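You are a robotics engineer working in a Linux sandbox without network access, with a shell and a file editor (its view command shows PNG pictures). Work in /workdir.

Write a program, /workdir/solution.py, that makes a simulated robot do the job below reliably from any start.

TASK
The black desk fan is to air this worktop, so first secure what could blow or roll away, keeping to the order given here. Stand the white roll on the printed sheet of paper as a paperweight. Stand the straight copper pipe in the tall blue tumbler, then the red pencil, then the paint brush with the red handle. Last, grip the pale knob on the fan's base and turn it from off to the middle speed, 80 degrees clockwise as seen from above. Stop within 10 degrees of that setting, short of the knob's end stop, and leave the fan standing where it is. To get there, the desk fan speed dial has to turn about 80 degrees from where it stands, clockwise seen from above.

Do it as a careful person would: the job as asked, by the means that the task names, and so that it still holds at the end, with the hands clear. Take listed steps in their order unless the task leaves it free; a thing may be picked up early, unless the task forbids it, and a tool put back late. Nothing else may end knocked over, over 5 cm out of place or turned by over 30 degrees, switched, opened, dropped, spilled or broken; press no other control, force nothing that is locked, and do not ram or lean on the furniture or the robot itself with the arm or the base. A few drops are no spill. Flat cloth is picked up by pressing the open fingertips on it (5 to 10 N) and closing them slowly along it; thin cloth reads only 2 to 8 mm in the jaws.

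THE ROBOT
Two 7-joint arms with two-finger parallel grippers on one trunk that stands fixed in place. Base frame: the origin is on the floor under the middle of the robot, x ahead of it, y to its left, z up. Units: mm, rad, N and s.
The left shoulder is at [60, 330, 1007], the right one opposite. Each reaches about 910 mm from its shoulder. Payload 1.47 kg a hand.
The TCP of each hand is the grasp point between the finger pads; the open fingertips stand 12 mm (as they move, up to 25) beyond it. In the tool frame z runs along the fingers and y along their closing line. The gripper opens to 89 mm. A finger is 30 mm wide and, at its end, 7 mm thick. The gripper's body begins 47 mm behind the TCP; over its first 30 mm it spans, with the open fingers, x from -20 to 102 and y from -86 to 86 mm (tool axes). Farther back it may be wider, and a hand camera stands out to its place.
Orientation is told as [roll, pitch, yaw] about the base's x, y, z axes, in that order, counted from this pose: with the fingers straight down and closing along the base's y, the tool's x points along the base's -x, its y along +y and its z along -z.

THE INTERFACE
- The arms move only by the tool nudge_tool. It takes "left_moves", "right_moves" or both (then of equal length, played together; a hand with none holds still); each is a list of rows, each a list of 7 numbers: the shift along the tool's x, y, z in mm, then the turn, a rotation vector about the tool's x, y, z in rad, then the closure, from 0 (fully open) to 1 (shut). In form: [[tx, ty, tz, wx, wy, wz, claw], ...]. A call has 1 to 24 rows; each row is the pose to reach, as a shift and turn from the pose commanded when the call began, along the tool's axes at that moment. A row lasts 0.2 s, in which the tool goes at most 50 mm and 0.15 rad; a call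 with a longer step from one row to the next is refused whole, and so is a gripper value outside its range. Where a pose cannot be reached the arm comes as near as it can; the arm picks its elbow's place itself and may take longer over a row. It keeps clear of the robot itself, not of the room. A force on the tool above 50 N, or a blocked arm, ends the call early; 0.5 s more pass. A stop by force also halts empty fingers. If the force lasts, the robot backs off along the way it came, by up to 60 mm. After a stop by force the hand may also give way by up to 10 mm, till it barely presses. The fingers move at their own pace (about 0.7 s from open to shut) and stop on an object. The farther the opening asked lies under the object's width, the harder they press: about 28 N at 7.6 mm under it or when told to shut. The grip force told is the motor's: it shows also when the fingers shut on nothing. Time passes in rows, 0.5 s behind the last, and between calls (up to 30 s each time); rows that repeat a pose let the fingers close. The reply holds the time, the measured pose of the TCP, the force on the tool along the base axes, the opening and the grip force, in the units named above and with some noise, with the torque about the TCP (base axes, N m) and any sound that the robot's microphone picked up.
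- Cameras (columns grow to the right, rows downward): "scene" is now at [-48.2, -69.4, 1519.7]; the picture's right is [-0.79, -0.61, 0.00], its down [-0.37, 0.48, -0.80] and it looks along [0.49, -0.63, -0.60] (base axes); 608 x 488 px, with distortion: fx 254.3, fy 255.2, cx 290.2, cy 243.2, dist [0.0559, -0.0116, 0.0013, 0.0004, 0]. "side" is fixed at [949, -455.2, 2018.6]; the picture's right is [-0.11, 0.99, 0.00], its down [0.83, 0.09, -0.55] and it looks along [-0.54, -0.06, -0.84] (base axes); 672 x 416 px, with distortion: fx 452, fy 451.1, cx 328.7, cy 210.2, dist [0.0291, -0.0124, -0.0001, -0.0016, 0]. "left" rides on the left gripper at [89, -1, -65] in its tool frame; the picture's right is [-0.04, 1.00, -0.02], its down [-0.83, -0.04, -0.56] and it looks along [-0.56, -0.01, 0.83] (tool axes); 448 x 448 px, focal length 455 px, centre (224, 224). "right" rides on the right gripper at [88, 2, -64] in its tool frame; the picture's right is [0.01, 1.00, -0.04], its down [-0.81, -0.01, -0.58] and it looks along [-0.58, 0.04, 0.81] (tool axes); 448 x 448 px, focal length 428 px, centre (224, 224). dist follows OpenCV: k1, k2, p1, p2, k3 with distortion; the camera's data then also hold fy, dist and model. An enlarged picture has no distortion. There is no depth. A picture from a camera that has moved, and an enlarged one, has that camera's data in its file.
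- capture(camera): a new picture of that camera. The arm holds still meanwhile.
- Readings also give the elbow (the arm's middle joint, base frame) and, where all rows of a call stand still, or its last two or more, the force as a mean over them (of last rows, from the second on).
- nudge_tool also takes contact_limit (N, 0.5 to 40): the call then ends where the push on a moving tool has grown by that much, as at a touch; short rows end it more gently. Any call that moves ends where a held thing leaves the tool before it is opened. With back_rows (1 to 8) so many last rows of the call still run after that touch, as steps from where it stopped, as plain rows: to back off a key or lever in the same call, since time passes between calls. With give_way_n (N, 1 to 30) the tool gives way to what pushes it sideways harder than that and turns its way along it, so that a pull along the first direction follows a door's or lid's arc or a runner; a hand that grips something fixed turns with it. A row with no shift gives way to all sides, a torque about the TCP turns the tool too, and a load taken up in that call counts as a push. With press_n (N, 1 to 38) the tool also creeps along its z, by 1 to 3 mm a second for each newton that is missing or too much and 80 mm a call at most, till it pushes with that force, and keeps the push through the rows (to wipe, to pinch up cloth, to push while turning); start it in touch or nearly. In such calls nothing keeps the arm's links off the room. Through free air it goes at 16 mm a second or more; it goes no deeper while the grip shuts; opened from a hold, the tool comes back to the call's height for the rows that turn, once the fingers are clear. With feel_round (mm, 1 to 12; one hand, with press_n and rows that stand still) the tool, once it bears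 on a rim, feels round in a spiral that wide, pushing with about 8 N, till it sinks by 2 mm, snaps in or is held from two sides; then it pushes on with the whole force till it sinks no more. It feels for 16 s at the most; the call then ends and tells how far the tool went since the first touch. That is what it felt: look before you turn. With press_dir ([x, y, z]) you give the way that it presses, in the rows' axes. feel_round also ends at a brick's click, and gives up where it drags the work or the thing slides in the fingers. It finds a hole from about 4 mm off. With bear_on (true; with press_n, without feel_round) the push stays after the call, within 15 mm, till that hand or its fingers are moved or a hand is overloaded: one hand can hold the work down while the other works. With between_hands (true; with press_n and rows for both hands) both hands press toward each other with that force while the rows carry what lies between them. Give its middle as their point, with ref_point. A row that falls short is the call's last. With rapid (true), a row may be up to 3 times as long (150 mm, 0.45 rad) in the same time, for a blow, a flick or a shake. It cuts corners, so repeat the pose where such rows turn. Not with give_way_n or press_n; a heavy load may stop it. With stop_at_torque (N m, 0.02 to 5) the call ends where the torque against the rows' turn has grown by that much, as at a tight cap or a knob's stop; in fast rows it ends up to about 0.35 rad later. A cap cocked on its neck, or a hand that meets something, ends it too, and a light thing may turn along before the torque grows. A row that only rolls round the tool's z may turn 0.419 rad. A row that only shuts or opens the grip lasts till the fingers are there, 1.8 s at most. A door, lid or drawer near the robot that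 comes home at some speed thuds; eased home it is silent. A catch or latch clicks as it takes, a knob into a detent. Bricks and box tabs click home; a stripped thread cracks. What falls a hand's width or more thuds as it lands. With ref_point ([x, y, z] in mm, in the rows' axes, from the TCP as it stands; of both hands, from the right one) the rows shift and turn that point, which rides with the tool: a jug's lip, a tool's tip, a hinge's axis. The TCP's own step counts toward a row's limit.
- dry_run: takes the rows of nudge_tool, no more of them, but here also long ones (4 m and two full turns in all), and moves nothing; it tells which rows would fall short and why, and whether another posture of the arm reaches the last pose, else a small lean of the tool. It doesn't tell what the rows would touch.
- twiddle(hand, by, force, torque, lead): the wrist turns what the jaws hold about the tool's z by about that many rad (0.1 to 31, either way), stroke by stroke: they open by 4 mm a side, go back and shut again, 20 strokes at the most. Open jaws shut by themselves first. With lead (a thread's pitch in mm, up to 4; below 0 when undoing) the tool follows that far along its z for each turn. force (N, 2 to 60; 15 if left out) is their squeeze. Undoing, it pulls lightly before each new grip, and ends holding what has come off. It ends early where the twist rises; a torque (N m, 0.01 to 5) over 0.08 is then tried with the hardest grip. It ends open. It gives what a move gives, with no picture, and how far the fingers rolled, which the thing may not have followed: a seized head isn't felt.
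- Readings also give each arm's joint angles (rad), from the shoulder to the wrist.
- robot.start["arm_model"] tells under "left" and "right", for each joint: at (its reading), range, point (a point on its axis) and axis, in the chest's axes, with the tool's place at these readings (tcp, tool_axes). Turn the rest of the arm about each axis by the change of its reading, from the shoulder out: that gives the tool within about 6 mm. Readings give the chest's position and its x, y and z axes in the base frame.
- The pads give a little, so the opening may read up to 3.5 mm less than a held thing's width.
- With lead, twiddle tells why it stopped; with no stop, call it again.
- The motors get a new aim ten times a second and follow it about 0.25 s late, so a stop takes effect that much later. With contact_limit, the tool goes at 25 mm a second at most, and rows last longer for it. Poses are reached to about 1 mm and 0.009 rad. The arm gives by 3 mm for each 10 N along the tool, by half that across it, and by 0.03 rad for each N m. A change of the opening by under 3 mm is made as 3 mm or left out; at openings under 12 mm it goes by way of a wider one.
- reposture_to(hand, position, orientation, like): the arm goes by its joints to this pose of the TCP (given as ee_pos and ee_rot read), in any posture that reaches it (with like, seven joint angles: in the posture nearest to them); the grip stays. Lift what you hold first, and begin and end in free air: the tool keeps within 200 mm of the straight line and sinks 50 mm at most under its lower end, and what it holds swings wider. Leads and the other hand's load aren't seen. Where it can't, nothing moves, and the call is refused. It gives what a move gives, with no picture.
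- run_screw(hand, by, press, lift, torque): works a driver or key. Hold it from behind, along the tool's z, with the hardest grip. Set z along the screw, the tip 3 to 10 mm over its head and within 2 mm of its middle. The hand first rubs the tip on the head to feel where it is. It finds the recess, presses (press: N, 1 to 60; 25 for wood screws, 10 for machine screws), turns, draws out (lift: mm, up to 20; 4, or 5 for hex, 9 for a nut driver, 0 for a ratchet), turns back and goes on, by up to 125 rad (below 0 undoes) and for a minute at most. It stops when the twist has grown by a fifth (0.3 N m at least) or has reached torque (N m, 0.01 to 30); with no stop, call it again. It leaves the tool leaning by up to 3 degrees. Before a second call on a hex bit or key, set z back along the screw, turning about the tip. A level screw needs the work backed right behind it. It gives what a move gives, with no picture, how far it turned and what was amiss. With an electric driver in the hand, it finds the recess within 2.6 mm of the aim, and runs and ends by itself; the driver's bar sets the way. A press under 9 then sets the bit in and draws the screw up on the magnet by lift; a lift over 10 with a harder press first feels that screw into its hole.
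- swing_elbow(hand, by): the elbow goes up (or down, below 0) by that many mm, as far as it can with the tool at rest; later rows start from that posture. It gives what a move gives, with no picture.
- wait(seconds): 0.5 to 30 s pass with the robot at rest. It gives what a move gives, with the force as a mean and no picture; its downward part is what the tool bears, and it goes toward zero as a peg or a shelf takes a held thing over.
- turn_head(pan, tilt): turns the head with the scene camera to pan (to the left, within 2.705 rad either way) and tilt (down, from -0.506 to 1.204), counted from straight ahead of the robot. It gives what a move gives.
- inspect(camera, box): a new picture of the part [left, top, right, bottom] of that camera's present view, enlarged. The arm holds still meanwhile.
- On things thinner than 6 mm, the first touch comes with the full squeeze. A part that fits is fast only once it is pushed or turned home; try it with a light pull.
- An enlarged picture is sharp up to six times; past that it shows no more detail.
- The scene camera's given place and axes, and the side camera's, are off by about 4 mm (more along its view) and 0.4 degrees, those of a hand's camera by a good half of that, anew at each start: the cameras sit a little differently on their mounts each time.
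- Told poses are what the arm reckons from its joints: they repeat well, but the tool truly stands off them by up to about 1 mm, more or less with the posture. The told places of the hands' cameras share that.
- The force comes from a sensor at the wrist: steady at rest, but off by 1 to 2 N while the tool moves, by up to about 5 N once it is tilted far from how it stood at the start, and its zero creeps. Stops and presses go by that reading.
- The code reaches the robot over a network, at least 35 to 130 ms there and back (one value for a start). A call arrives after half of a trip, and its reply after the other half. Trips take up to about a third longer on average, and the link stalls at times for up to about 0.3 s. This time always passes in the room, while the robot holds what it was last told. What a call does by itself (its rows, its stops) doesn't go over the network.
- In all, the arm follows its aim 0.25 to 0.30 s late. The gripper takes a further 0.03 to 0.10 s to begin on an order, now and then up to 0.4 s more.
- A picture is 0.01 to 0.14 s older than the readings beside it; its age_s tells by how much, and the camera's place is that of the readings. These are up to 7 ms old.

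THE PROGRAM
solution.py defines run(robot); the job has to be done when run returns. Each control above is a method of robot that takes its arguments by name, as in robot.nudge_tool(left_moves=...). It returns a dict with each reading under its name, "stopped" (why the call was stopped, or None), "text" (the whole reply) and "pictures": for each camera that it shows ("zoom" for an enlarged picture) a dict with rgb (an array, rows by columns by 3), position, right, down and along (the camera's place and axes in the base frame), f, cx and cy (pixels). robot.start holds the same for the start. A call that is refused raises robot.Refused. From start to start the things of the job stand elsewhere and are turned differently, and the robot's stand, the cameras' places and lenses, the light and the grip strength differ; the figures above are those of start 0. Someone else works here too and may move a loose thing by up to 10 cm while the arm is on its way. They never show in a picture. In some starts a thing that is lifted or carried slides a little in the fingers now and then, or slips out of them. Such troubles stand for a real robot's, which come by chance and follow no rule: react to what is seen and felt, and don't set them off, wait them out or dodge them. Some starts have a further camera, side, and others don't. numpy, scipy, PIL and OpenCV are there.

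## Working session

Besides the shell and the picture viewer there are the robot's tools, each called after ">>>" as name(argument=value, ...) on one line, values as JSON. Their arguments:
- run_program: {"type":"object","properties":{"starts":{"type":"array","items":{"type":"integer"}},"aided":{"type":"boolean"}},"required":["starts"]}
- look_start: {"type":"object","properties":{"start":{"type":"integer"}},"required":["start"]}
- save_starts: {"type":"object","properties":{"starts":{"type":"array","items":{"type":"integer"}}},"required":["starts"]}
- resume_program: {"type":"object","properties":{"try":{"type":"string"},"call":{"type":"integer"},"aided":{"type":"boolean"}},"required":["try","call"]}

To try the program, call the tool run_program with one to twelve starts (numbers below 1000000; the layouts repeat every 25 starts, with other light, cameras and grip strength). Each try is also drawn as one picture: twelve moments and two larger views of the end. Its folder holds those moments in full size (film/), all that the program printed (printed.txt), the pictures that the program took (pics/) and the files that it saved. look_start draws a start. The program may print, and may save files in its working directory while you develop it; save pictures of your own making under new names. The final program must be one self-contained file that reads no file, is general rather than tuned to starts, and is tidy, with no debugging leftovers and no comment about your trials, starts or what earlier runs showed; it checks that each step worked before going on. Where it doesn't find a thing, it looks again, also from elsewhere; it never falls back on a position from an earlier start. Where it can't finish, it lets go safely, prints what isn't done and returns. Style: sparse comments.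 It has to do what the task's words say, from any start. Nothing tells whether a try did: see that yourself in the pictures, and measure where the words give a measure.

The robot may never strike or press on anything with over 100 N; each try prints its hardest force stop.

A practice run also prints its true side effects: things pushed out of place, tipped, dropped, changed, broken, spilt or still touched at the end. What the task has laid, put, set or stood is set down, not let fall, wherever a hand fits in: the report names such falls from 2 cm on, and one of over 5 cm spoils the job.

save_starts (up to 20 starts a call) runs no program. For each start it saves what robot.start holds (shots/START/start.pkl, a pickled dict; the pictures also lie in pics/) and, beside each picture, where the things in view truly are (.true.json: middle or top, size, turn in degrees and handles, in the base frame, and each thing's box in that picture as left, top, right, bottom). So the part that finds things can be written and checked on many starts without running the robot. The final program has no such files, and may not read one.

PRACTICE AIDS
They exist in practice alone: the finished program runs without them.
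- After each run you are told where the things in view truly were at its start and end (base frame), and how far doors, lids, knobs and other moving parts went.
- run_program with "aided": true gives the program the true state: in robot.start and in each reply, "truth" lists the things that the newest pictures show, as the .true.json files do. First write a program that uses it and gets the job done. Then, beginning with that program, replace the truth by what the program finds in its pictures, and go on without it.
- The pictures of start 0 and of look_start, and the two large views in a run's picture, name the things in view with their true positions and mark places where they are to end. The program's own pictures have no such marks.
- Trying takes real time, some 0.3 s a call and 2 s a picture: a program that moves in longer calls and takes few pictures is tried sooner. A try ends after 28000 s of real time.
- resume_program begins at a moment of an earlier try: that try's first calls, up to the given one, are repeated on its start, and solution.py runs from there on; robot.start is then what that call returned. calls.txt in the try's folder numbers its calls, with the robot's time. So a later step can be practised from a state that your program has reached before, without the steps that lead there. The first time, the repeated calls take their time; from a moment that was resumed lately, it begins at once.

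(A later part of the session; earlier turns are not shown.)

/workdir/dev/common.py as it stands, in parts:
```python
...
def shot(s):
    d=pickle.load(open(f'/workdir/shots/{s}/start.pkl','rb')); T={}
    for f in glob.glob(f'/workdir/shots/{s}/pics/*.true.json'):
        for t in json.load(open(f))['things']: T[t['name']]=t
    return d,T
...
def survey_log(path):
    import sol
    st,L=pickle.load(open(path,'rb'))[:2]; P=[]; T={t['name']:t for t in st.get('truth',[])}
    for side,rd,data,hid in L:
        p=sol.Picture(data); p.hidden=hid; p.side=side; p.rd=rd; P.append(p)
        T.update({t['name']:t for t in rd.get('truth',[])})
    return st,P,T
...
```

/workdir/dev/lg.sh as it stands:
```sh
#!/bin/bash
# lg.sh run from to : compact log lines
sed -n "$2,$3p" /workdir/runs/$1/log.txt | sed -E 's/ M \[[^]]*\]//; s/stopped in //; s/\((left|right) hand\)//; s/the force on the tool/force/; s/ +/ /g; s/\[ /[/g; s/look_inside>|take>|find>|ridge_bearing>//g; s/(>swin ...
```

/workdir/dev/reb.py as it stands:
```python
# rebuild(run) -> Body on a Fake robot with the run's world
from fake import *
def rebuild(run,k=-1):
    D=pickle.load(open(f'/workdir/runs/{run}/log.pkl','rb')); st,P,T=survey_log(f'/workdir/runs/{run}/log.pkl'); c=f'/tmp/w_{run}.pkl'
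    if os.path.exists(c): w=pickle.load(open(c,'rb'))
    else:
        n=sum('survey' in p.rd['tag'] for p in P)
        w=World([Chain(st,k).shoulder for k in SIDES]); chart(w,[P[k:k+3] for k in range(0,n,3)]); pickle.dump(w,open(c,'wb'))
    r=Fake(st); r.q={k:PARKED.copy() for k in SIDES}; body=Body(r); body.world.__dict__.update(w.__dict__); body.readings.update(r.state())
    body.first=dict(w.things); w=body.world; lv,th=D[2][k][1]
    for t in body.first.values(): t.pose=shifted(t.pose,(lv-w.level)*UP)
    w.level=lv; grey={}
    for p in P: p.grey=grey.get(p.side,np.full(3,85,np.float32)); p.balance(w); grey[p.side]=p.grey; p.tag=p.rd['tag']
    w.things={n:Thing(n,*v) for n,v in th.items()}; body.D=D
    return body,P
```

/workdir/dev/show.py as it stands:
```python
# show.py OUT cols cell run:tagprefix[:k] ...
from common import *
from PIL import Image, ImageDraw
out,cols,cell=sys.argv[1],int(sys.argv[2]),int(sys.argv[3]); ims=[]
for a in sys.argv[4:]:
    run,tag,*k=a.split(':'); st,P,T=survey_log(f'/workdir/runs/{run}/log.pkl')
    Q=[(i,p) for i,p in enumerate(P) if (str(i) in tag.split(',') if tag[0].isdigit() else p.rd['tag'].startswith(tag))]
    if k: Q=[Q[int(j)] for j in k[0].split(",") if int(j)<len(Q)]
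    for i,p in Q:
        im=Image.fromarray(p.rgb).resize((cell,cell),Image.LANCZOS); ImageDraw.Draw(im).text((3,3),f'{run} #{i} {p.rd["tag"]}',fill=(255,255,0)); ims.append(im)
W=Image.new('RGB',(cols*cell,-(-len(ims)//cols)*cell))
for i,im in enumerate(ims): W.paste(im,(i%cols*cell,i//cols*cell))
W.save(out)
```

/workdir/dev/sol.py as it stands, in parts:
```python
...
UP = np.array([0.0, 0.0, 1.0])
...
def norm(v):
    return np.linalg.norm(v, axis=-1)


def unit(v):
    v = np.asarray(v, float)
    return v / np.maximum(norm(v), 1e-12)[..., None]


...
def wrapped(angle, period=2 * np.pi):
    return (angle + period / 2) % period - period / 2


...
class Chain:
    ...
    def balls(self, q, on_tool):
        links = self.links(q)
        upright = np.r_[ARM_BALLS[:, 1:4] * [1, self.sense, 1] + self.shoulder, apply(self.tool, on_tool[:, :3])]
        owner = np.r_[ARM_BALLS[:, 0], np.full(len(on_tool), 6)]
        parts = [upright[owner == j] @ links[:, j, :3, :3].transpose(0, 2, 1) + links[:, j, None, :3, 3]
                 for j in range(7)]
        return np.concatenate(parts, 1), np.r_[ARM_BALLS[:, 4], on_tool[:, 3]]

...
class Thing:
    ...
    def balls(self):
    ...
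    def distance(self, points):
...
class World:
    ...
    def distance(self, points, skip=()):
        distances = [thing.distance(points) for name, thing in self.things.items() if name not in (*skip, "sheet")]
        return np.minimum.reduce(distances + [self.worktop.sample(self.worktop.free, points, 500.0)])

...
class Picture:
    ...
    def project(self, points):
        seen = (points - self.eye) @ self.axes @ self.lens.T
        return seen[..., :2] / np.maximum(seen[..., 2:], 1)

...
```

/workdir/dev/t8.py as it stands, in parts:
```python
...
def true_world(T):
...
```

```bash
cd /workdir
grep -h 'PIC.*insert' runs/017_start309/log.txt runs/017_start303/log.txt runs/017_start301/log.txt runs/017_start302/log.txt| tr '\n' ' '; cd dev; python3 show.py ../pics/t.png 6 250 017_start306:31,35 017_start307:37,53 "017_start309: insert" "017_start303: insert:0" "017_start301: insert:2" "017_start302: insert:0,1" "017_start310: insert:0"; cd ..; dev/lg.sh 017_start313 205 232; dev/lg.sh 017_start302 225 303 | grep 'feel.*STOP\|plan_pick\|tumbler'|cut -c1-100;  dev/lg.sh 017_start303 140 200 | grep 'feel.*STOP\|plan_pick\|== find'|cut -c1-100
```

```text
   PIC 23 left  insert    PIC 32 left  insert    PIC 40 left  insert    PIC 21 left  insert    PIC 30 right  insert    PIC 35 left  insert    PIC 21 left  insert    PIC 26 left  insert    PIC 34 left  insert    PIC 21 left  insert    PIC 32 left  insert    PIC 49 left  insert  152 t269.0 repos r grasp>sw [547.1 -527.6 979.6] F [-0.1 -0.7 0.7] g 37.2 
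 PIC 39 right grasp
== share pencil 1.0
 154 t270.5 nudge r grasp>move [578. -572.3 927. ] F [0.1 -0.8 0.7] g 37.2 
 155 t272.7 nudge r grasp>lower>feel [577.1 -572.1 891.5] F [-0.2 -0.6 0.5] g 37.2 
 156 t275.0 nudge r grasp>lower>feel [577.3 -571.9 886.4] F [-0.2 -0.8 1.5] g 37.2 STOP row 8 : force changed by as much as was asked; 
 157 t275.8 nudge r grasp>move [577. -571.7 887.3] F [0. -0.6 0.6] g 37.2 
 158 t277.4 nudge r grasp>jaws [577.1 -571.5 887.6] F [-0.4 -0.7 0.5] g 12.3 
 159 t278.6 nudge r grasp>leaving_by [577.6 -571.4 926.8] F [0.1 -0.6 0.4] g 12.3 
== grasp [] cpu0
 REFUSED insert>sw reposture_to was refused: it found no way there; nothing moved
 160 t281.4 repos r insert>sw [716.3 -672.7 1065.7] F [-1. 0.1 1.1] g 12.3 
 161 t283.4 repos r insert>sw [729.5 -694.4 1176.7] F [-1.1 0.6 0.6] g 12.3 
 162 t285.8 repos r insert>sw [566.7 -691.1 1185.2] F [-1.4 1.1 0.2] g 12.3 STOP stopped : the arm was blocked (forearm on something ou
!! insert [] Trouble the arm was stopped: stopped : the arm was blocked (forearm on something outside); the commanded pose is now the m
TROUBLE Trouble the arm was stopped: stopped : the arm was blocked (forearm on something outside); the commanded pose is now the measur
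 163 t287.0 nudge r free_hands>jaws [566.8 -690.7 1186.5] F [-0.8 1.1 -0.2] g 12.3 
 164 t291.7 repos r free_hands>set_down>sw [689. -577.7 926.8] F [0. -1. 0.7] g 12.3 
 165 t294.5 nudge r free_hands>set_down>lower>feel [689.6 -574.9 894.4] F [0.2 -0.8 0.7] g 12.3 
 166 t297.2 nudge r free_hands>set_down>lower>feel [689.4 -576.4 887.2] F [0.3 -1.3 1. ] g 12.3 STOP row 11 : force changed by as much 
 167 t298.6 nudge r free_hands>set_down>jaws [689.5 -576.4 887.2] F [0. -1.1 0.6] g 37.2 
 168 t300.8 nudge r free_hands>set_down>leaving_by [693.5 -523.5 980.6] F [-0.1 -1. 0.5] g 37.2 
== set_down [] cpu0
== free_hands [] cpu0
 169 t302.7 nudge r face>jaws [692.9 -523.9 980.2] F [0.3 -1.1 0.6] g 88.8 
 170 t305.0 repos r face>sw [461.2 -637.7 1173.3] F [0.1 -0.7 0.6] g 88.8 
 PIC 40 right tumbler find el88 [0.3]
== find ['tumbler'] [427.9 -665.3 858.7] yaw 0 [69.6 69.6 171.4] cpu1
== plan_pick [] left tilt 15 u along -68 skew 0.0 open 78 cost 1.4 cpu6
 170 t316.1 nudge l grasp>lower>feel [786.2 228.7 918.2] F [-0.6 -0.1 0.5] g 78.1 STOP row 8 : force
 177 t331.4 nudge l insert>feel [482. 292.9 1201.7] F [0.6 -1.4 -2.3] g 50.0 STOP row 20 : force cha
 179 t339.2 nudge l insert>feel [495. 296.7 1184.4] F [0.4 -1. -1.6] g 50.0 STOP row 24 : force chan
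 181 t346.5 nudge l insert>feel [484.3 288.9 1201.2] F [0.5 -1.1 -2. ] g 50.0 STOP row 21 : force ch
 183 t354.2 nudge l insert>feel [491.5 300.5 1184.4] F [0.5 -1.2 -2.4] g 50.0 STOP row 24 : force ch
 185 t362.1 nudge l insert>feel [493.7 291.5 1184.2] F [0.6 -1.4 -1.8] g 50.0 STOP row 24 : force ch
 187 t369.6 nudge l insert>feel [482.8 298.4 1201.4] F [0.3 -1.4 -1.8] g 50.0 STOP row 21 : force ch
 189 t377.4 nudge l insert>feel [490.1 288.7 1184.4] F [0.3 -1.5 -1.7] g 50.0 STOP row 24 : force ch
!! insert [] Trouble the brush does not go down into the tumbler
TROUBLE Trouble the brush does not go down into the tumbler
 196 t391.1 nudge l free_hands>set_down>lower>feel [551.4 163.1 925.9] F [-0.1 0.1 0.9] g 50.0 STOP 
 PIC 40 left tumbler find el88 [0.1]
== find ['tumbler'] [496.6 309.9 898.7] yaw 0 [73.8 73.8 182. ] cpu1
== plan_pick [] left tilt 0 d along -66 skew 0.0 open 76 cost 1.5 cpu6
 209 t419.3 nudge l grasp>lower>feel [553.5 158.2 915.5] F [0. 0. 0.4] g 76.0 STOP row 9 : force cha
 215 t432.9 nudge l insert>feel [483. 296.1 1198.6] F [-0.1 -0.8 -1.5] g 50.8 STOP row 22 : force ch
 217 t441.5 nudge l insert>feel [496.4 298.9 1181.8] F [0. -0.7 -1.5] g 50.8 STOP row 24 : force cha
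 219 t449.7 nudge l insert>feel [495. 292.9 1180.9] F [-0.1 -1. -1.9] g 50.8 STOP row 24 : force cha
 221 t457.1 nudge l insert>feel [483.6 300.1 1198.6] F [0.2 -1.1 -1.8] g 50.8 STOP row 22 : force ch
 223 t465.1 nudge l insert>feel [486.6 290.7 1181.1] F [0. -1. -2.1] g 50.8 STOP row 24 : force chan
 225 t472.4 nudge l insert>feel [493. 302.8 1198.6] F [0.2 -0.9 -1.7] g 50.8 STOP row 21 : force cha
 227 t480.3 nudge l insert>feel [491.1 290.5 1181.1] F [0. -0.8 -1.8] g 50.8 STOP row 24 : force cha
!! insert [] Trouble the brush does not go down into the tumbler
TROUBLE Trouble the brush does not go down into the tumbler
== find ['tumbler'] [538.3 96.7 860.2] yaw 0 [70.6 70.6 174.1] cpu2
== find ['pencil'] [508.5 -121.4 860.2] yaw 162 [123.8 12.4 7. ] cpu1
== plan_pick [] right tilt 45 u along 47 skew 0.0 open 38 cost 4.0 cpu4
 117 t211.3 nudge r grasp>lower>feel [457.5 -104. 887.8] F [-0.3 -0.4 0.7] g 38.0 STOP row 9 : force
== find ['tumbler'] [537.4 97.1 860.2] yaw 0 [70.5 70.5 173.9] cpu1
== find ['tumbler'] [537.5 97.1 860.2] yaw 0 [70.5 70.5 173.9] cpu1
== find ['brush'] [782.6 117.9 860.2] yaw 2 [209.5 48.4 17. ] cpu1
== plan_pick [] left tilt 15 u along -63 skew 0.0 open 74 cost 1.8 cpu5
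 144 t260.6 nudge l grasp>lower>feel [717.3 115.8 880.8] F [0.1 0.1 0.7] g 74.1 STOP row 9 : force c
 152 t279.8 nudge l insert>feel [536.3 107. 1081.8] F [0.5 -0.5 -0.1] g 48.9 STOP row 12 : force cha
```

View /workdir/pics/t.png

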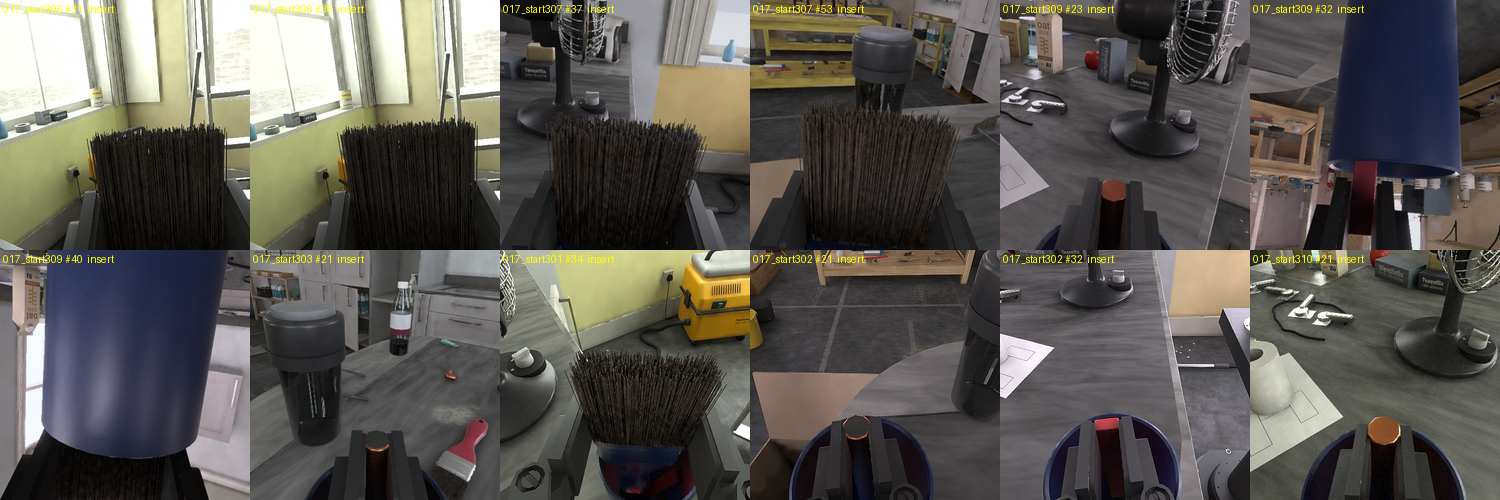

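```bash
cd /workdir/dev && cat > t18.py <<'E'
from reb import *
import re
ims=[]
for run in sys.argv[1:]:
    st,P,T=survey_log(f'/workdir/runs/{run}/log.pkl'); L=open(f'/workdir/runs/{run}/log.txt').read().split('\n')
    ins=[i for i,l in enumerate(L) if l.startswith('== insert')]
    if len(ins)<2: continue
    spots=[np.array(re.findall(r'-?[\d.]+',L[i])[:3],float) for i in ins[:2]]
    j=next(j for j in range(ins[1],len(L)) if "find ['tumbler']" in L[j]); k=int(next(l for l in L[j::-1] if 'PIC' in l).split()[1])
    v=np.array(re.findall(r'-?\d+\.?\d*',L[j])[:7],float); foot,size=v[:3],v[4:]; p=P[k]
    c=p.project(foot+UP*130); M=np.array([[2.4,0,150-2.4*c[0]],[0,2.4,150-2.4*c[1]]])
    im=cv2.warpAffine((np.clip(p.rgb/p.grey/0.9,0,1)**0.6*255).astype(np.uint8),M,(300,300),flags=cv2.INTER_CUBIC)
    for s,col in zip(spots,((255,255,0),(0,255,0))): cv2.circle(im,tuple((M@np.r_[p.project(foot+[s[0],s[1],5]),1]).astype(int).tolist()),3,col,-1)
    cv2.putText(im,run[-3:],(3,15),0,.5,(255,255,255)); ims.append(im)
while len(ims)%4: ims.append(ims[0]*0)
cv2.imwrite('/workdir/pics/t.png',np.vstack([np.hstack(ims[i:i+4]) for i in range(0,len(ims),4)])[...,::-1])
E
python3 t18.py $(cd ../runs; ls -d 017*)
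cat > t16.py <<'E'
from reb import *
body,P=rebuild('017_start313',3); w=body.world; C={c[0]:c for c in body.D[3]}; arm=body.arms[1]
print(w.things['fan'].foot,np.degrees(w.things['fan'].yaw),w.things['fan'].size)
for n in (159,160,161,162,163):
    q=np.array(C[n][2]['right'][0]); c,r=arm.balls(q); d=w.things['fan'].distance(c)-r; d2=w.distance(c)-r; print(n,q,d.argmin(),d.min().round(),c[d.argmin()],d2.argmin(),d2.min().round(),(c[:,2]-r)[7:].min()-w.level)
a,b=[np.array(C[n][2]['right'][0]) for n in (161,162)]
print([(w.things['fan'].distance(arm.balls(q)[0])-r).min().round().item() for q in np.linspace(a,b,12)])
E
python3 t16.py; grep -n '^ *16[12]' ../runs/017_start313/calls.txt | cut -c1-400
```

```text
[  75.9 -580.6  858.7] 112.4956456493807 [366.7 366.7 366.7]
159 [ 0.4  0.5 -0.6  1.8  2.5 -0.5 -1.8] 0 154.0 [  60.1 -329.9  846.9] 39 63.0 49.65961598391914
160 [ 0.1  0.5 -0.6  1.6  2.1  0.2 -1. ] 11 121.0 [ 209.  -411.8 1263.1] 48 48.0 158.85410180578276
161 [-0.2  0.5 -0.5  1.4  1.7  0.8 -0.3] 11 78.0 [ 178.  -453.9 1262.3] 11 78.0 245.85376836003616
162 [-0.7  0.7 -0.6  0.7  1.1  1.9  0.9] 11 5.0 [ 146. -518. 1234.] 11 5.0 229.63895891326092
163 [-0.7  0.7 -0.6  0.7  1.1  1.9  0.9] 11 6.0 [ 146. -518. 1234.] 11 6.0 229.63895891326092
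[78.0, 72.0, 66.0, 60.0, 53.0, 47.0, 40.0, 33.0, 26.0, 19.0, 12.0, 5.0]
161:161 283.4 s reposture_to
162:162 285.8 s reposture_toTraceback (most recent call last):
  File "/workdir/dev/t18.py", line 12, in <module>
    im=cv2.warpAffine((np.clip(p.rgb/p.grey/0.9,0,1)**0.6*255).astype(np.uint8),M,(300,300),flags=cv2.INTER_CUBIC)
                               ~~~~~^~~~~~~
TypeError: unsupported operand type(s) for /: 'int' and 'NoneType'
```

View /workdir/pics/t.png

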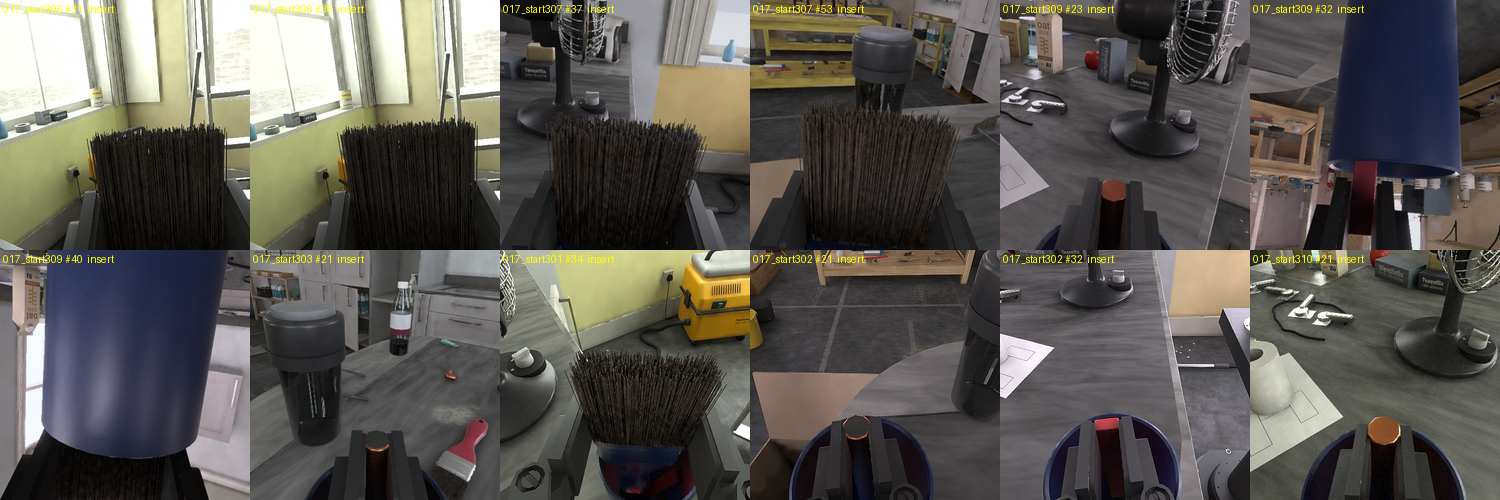

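```bash
cd /workdir/dev && sed -i 's|p.rgb/p.grey/0.9|p.rgb/np.median(p.rgb,(0,1))/0.9|' t18.py && python3 t18.py $(cd ../runs; ls -d 017*); cat > t19.py <<'E'
from t8 import *
import re
for run in sys.argv[1:]:
    s=int(run.split('start')[1])%25; d,T=shot(s if s!=2 else 27); w,k=true_world(T); f=w.things['fan']
    l=next(l for l in open(f'/workdir/runs/{run}/log.txt') if l.startswith('== survey')); v=np.array(re.findall(r'-?\d+\.?\d*',l.split('| fan')[1])[:5],float)
    print(run,(v[:3]-f.foot).round(),round(wrapped(v[3]-np.degrees(f.yaw),360)),'vanes' if 'desk fan vanes' in T else '',round(v[4]-f.size[2]),T['desk fan']['size'][2]-round(f.size[2]) if 'desk fan' in T else '')
E
python3 t19.py $(cd ../runs; ls -d 017* 016*)
```

```text
016_start208 [-5. -1. -4.] -1 vanes 1 -1.0
016_start213 [ 1.  0. -0.] -1 vanes -6 -1.0
017_start300 [ 0. -0.  6.] 8  -5 
017_start301 [-6. -5.  4.] 36  -8 
017_start302 [-223. -405.  -52.] -32  -28 
017_start303 [-4.  3. -2.] 1 vanes -7 0.0
017_start304 [-1.  4. -6.] 29  -5 
017_start305 [0. 2. 8.] -2 vanes -7 0.0
017_start306 [-6. -1.  0.] 0 vanes -1 0.0
017_start307 [  98. -109.  132.] 28 vanes 47 -1.0
017_start308 [ 1. -2.  0.] -2 vanes -6 -1.0
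017_start309 [-2. -4. -2.] -1 vanes -3 -1.0
017_start310 [ 0. -2. -0.] 5  -3 
017_start313 [-0. -3. 10.] 0 vanes -11 -1.0
```

View /workdir/pics/t.png

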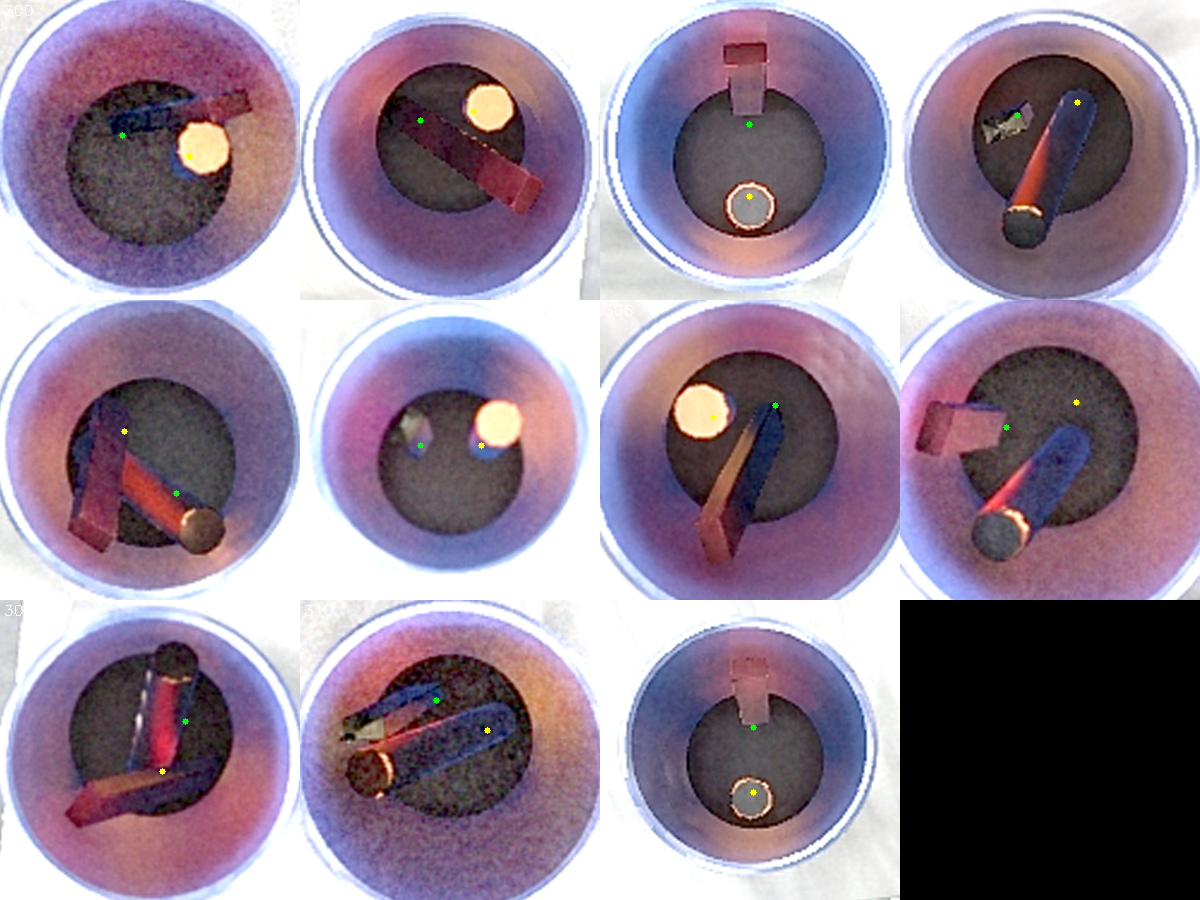

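```bash
cd /workdir && cp solution.py /tmp/sol_017.py && cat > solution.py <<'E'
def run(robot):
    robot.nudge_tool(left_moves=[[0,0,0,0,0,0,1-72/89]]*8)
    raise SystemExit
E
sed -i '/SystemExit/d' solution.py
```

```text
(no output)
```

>>> resume_program(try="017_start301", call=127)

```text
start 301: the program ran to its end; ended at 240 s after 1 calls; force stops 0; side effects: the hand isn't clear of brush; picture: runs/018_start301/film.png
truly, at the start (base frame, mm): masking film roll middle [593.0, 777.0, 983.0], turned 106.0 degrees; delivery note middle [783.0, 496.0, 934.0], its own corners [[652.0, 522.0, 933.0], [715.0, 382.0, 933.0], [914.0, 471.0, 934.0], [851.0, 611.0, 933.0]], 100% lying open; copper pipe offcut middle [311.0, 577.0, 941.0], turned -156.0 degrees; tall tumbler middle [563.0, 253.0, 1027.0], turned -137.0 degrees; carpenters pencil middle [450.0, 435.0, 937.0], turned 83.0 degrees; paint brush middle [609.0, 646.0, 942.0], turned -136.0 degrees; desk fan speed dial middle [811.0, 71.0, 982.0], turned to 0.0 degrees (shut 0.0, open 120.0)
truly, at the end (base frame, mm): masking film roll middle [785.0, 499.0, 983.0], turned 46.0 degrees; delivery note middle [783.0, 496.0, 933.0], its own corners [[652.0, 522.0, 933.0], [715.0, 382.0, 933.0], [914.0, 470.0, 934.0], [852.0, 611.0, 933.0]], 100% lying open; copper pipe offcut middle [554.0, 227.0, 1000.0], turned 103.0 degrees; tall tumbler middle [549.0, 248.0, 1027.0], turned -133.0 degrees; carpenters pencil middle [541.0, 241.0, 1001.0], turned 31.0 degrees; paint brush middle [552.0, 244.0, 1051.0], turned -113.0 degrees; desk fan speed dial middle [811.0, 71.0, 982.0], turned to 0.0 degrees (shut 0.0, open 120.0); desk fan vanes middle [824.0, 97.0, 1208.0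], turned to 0.0 degrees (shut 0.0, open 180.0); desk fan middle [844.0, 136.0, 1140.0], turned -27.0 degrees
truly, parts that move: desk fan speed dial turns from 0 (shut) to 120 (open) degrees: 0 at the start, 0 to 0 on the way, 0 at the end; desk fan vanes turns from 0 (shut) to 180 (open) degrees: 0 at the start, 0 to 0 on the way, 0 at the end; shallow glass cupboard door turns from 0 (shut) to 100 (open) degrees: 0 at the start, 0 to 0 on the way, 0 at the end
```

>>> resume_program(try="017_start301", call=141)

```text
start 301: the program ran to its end; ended at 293 s after 1 calls; force stops 0; side effects: brush is still touched; picture: runs/019_start301/film.png
truly, at the start (base frame, mm): masking film roll middle [593.0, 777.0, 983.0], turned 106.0 degrees; delivery note middle [783.0, 496.0, 934.0], its own corners [[652.0, 522.0, 933.0], [715.0, 382.0, 933.0], [914.0, 471.0, 934.0], [851.0, 611.0, 933.0]], 100% lying open; copper pipe offcut middle [311.0, 577.0, 941.0], turned -156.0 degrees; tall tumbler middle [563.0, 253.0, 1027.0], turned -137.0 degrees; carpenters pencil middle [450.0, 435.0, 937.0], turned 83.0 degrees; paint brush middle [609.0, 646.0, 942.0], turned -136.0 degrees; desk fan speed dial middle [811.0, 71.0, 982.0], turned to 0.0 degrees (shut 0.0, open 120.0)
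truly, at the end (base frame, mm): masking film roll middle [785.0, 499.0, 983.0], turned 46.0 degrees; delivery note middle [783.0, 496.0, 933.0], its own corners [[652.0, 522.0, 933.0], [715.0, 382.0, 933.0], [914.0, 470.0, 934.0], [852.0, 611.0, 933.0]], 100% lying open; tall tumbler middle [551.0, 248.0, 1027.0], turned -131.0 degrees; paint brush middle [561.0, 250.0, 1104.0], turned -175.0 degrees; desk fan speed dial middle [811.0, 71.0, 982.0], turned to 0.0 degrees (shut 0.0, open 120.0); desk fan vanes middle [824.0, 97.0, 1208.0], turned to 0.0 degrees (shut 0.0, open 180.0); desk fan middle [844.0, 136.0, 1140.0], turned -27.0 degrees
truly, parts that move: desk fan speed dial turns from 0 (shut) to 120 (open) degrees: 0 at the start, 0 to 0 on the way, 0 at the end; desk fan vanes turns from 0 (shut) to 180 (open) degrees: 0 at the start, 0 to 0 on the way, 0 at the end
```

```bash
cd /workdir/dev
python3 - <<'E'
s=open('t18.py').read()
s=s.replace("    cv2.putText(im","""    g=np.array([[x,y,5] for y in np.linspace(-30,30,100) for x in np.linspace(-30,30,100)]); ax=np.c_[unit(p.axes[:,0]*[1,1,0]),unit(p.axes[:,1]*[1,1,0]),UP]
    px=p.project(foot+g@ax.T); sh=np.log(cv2.GaussianBlur(p.rgb.astype(np.float32),(0,0),1.5)/np.median(p.rgb,(0,1))+.03)
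    C=np.array([ndimage.map_coordinates(sh[...,k],px.T[::-1],order=1) for k in range(3)]).T
    ch=norm(C-C.mean(1,keepdims=True))+np.maximum(0,C.mean(1)+1.0); ch[norm(g[:,:2])>.33*size[0]]=.25
    im=np.hstack([cv2.resize(im,(190,190)),cv2.resize(np.repeat((np.clip(ch/.5,0,1)*255).astype(np.uint8).reshape(100,100,1),3,2),(190,190))])
    cv2.putText(im""")
open('t18.py','w').write(s)
E
python3 t18.py $(cd ../runs; ls -d 017* 016*8)
```

```text
(no output)
```

View /workdir/pics/t.png

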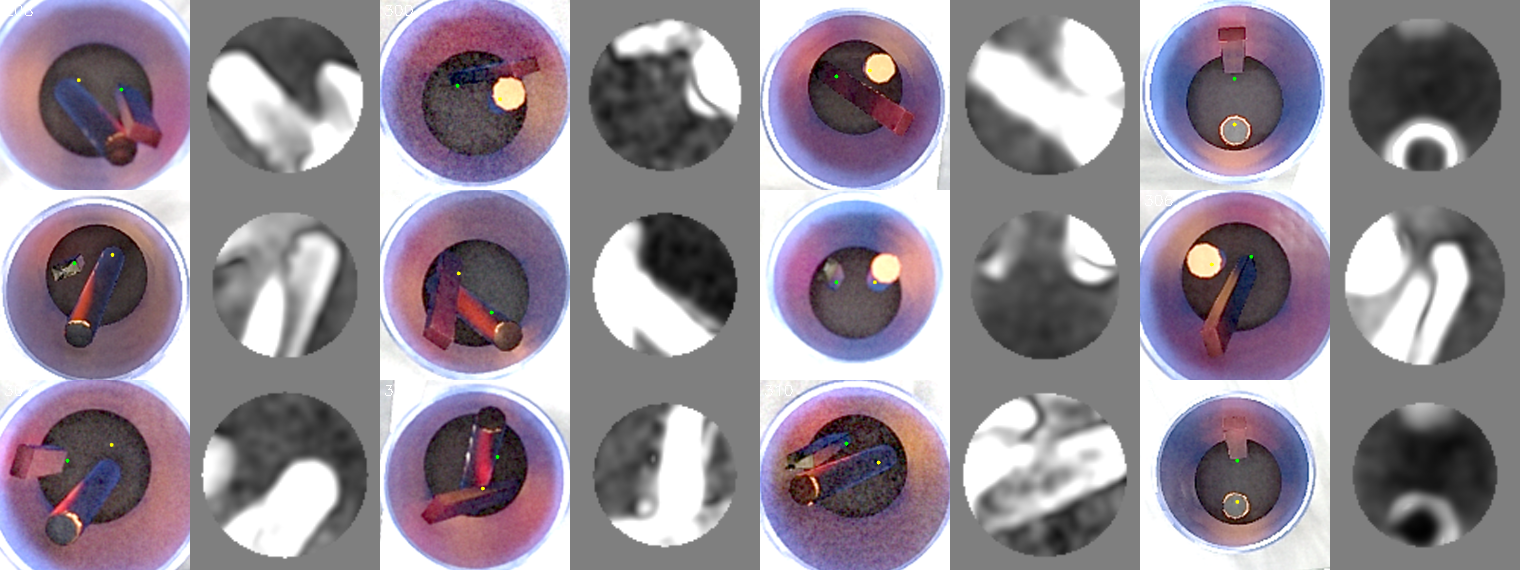

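```bash
cd /workdir && dev/lg.sh 017_start308 52 72; grep -h -B3 -A9 'held thing left' runs/017_start30[2379]/log.txt | grep 'left the tool\|== find ..[^t]' | grep -v '^!!\|TROUBLE' | sed -E 's/ F .*//; s/ +/ /g' | cut -c1-110; grep -h -B4 'TROUBLE.*slipped' runs/017*/log.txt | grep '^  [0-9]' | sed -E 's/ F .*\] g/ g/; s/ +/ /g' | cut -c1-130; cd dev; python3 show.py ../pics/t.png 3 400 017_start308:14,17,18
```

```text
 44 t74.7 repos l grasp>sw [733.7 788.8 1046.3] F [0. 0.8 -0.6] g 88.9 
 PIC 15 left grasp
== share roll 1.0
 46 t76.3 nudge l grasp>move [766.4 845.3 1007.4] F [0.1 0.5 -0.4] g 88.9 
 47 t78.5 nudge l grasp>feel [766.9 845.3 968.9] F [-0.1 0.4 -0.3] g 88.9 
 48 t80.2 nudge l grasp>jaws [767. 845.1 967.9] F [0.2 0.7 -0.7] g 70.0 
 49 t81.4 nudge l grasp>leaving_by [766.6 845.7 1008.5] F [0.1 0.8 -1.7] g 70.0 
== grasp [] cpu0
 50 t83.2 repos l set_down>sw [756.3 844. 1091. ] F [0.3 0.2 -0.4] g 0.0 STOP stopped : the held thing left the tool; the commanded pos
!! set_down [] Trouble the arm was stopped: stopped : the held thing left the tool; the commanded pose is now the measured one
TROUBLE Trouble the arm was stopped: stopped : the held thing left the tool; the commanded pose is now the measured one
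 51 t84.4 nudge l free_hands>jaws [756. 844.3 1090.5] F [0.3 0.6 -0.6] g 0.0 
== free_hands [] cpu0
 52 t86.3 nudge l face>jaws [756. 844.3 1090.5] F [0.4 0.6 -0.5] g 88.9 
 53 t89.5 repos l face>sw [659.9 625. 1185.9] F [-0.2 -0.1 -0.4] g 88.9 
 PIC 16 left sheet find el70 [0.3, 5.2, 5.5]
== find ['sheet'] [777.3 516.8 896.5] yaw 164 [210. 147.9 0.5] cpu1
 55 t92.5 repos l face>sw [598.7 794.6 1116.9] F [0. 0.3 -0.7] g 88.9 
 PIC 17 left roll find el58 [0.3, 3.1, 8.9]
== find ['roll'] [714. 850.9 929.9] yaw 154 [66.8 66.8 94.1] LYING cpu1
!! plan_pick [] Trouble no arm can take the roll to its place
 101 t183.0 repos l insert>swing>swing [ 660.6 119.3 1104.7]
== find ['pencil'] [641.9 95.8 898.7] yaw 141 [130.1 13. 7. ] cpu1
 118 t214.5 repos l insert>swing [ 592.7 114.4 1012.3]
== find ['pencil'] [619.5 85.3 898.7] yaw 134 [129.9 14.7 7. ] cpu1
 158 t290.5 repos l insert>swing [ 718.6 214.1 1044.9]
== find ['brush'] [721. 225.7 898.7] yaw -177 [226.6 52.3 17. ] cpu1
 252 t528.9 repos l insert>swing [ 533.9 165.3 1052.4]
== find ['brush'] [590.7 155.9 898.7] yaw -56 [220.2 52.7 17. ] cpu1
 95 t173.9 nudge l take>grasp>leaving_by [ 355. 344.1 1043.4]
 135 t251.8 repos l insert>swing [ 368.9 618.7 1143.7]
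== find ['brush'] [372.8 689.7 975.7] yaw 83 [241.6 49.7 17. ] cpu1
 108 t183.6 repos l insert>swing [ 594.4 559.5 1072.1]
 151 t269.6 repos l insert>swing [ 607.2 787.6 1018.9]
== find ['brush'] [653.8 758. 844.8] yaw -2 [203.3 47.1 17. ] cpu1
 177 t335.2 nudge r take>grasp>move [ 640.1 -722.8 947.5] g 79.6 
 178 t336.8 nudge r take>grasp>jaws [ 640. -723.7 947.7] g 51.5 
 179 t338.5 nudge r take>grasp>leaving_by [ 639.7 -722.6 985.9] g 0.0 STOP stopped in row 3 (right hand): the held thing left the 
 93 t171.0 nudge l take>grasp>move [ 353.8 345.2 1005.2] g 40.7 
 94 t172.7 nudge l take>grasp>jaws [ 353.8 345. 1005. ] g 14.1 
 95 t173.9 nudge l take>grasp>leaving_by [ 355. 344.1 1043.4] g 0.0 STOP stopped in row 3 (left hand): the held thing left the too
 124 t225.4 nudge r take>grasp>move [ 581.8 -578.3 887.6] g 38.1 
 125 t227.1 nudge r take>grasp>jaws [ 581.5 -578.6 887.7] g 12.3 
 126 t228.2 nudge r take>grasp>leaving_by [ 580.7 -578.9 927.2] g 0.0 STOP stopped in row 3 (right hand): the held thing left the 
 141 t249.2 nudge r take>grasp>move [ 579.6 -577.5 887.1] g 36.7 
 142 t250.8 nudge r take>grasp>jaws [ 579.7 -577.4 887.2] g 12.3 
 143 t252.1 nudge r take>grasp>leaving_by [ 580.1 -577.6 928.3] g 0.0 STOP stopped in row 3 (right hand): the held thing left the 
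```

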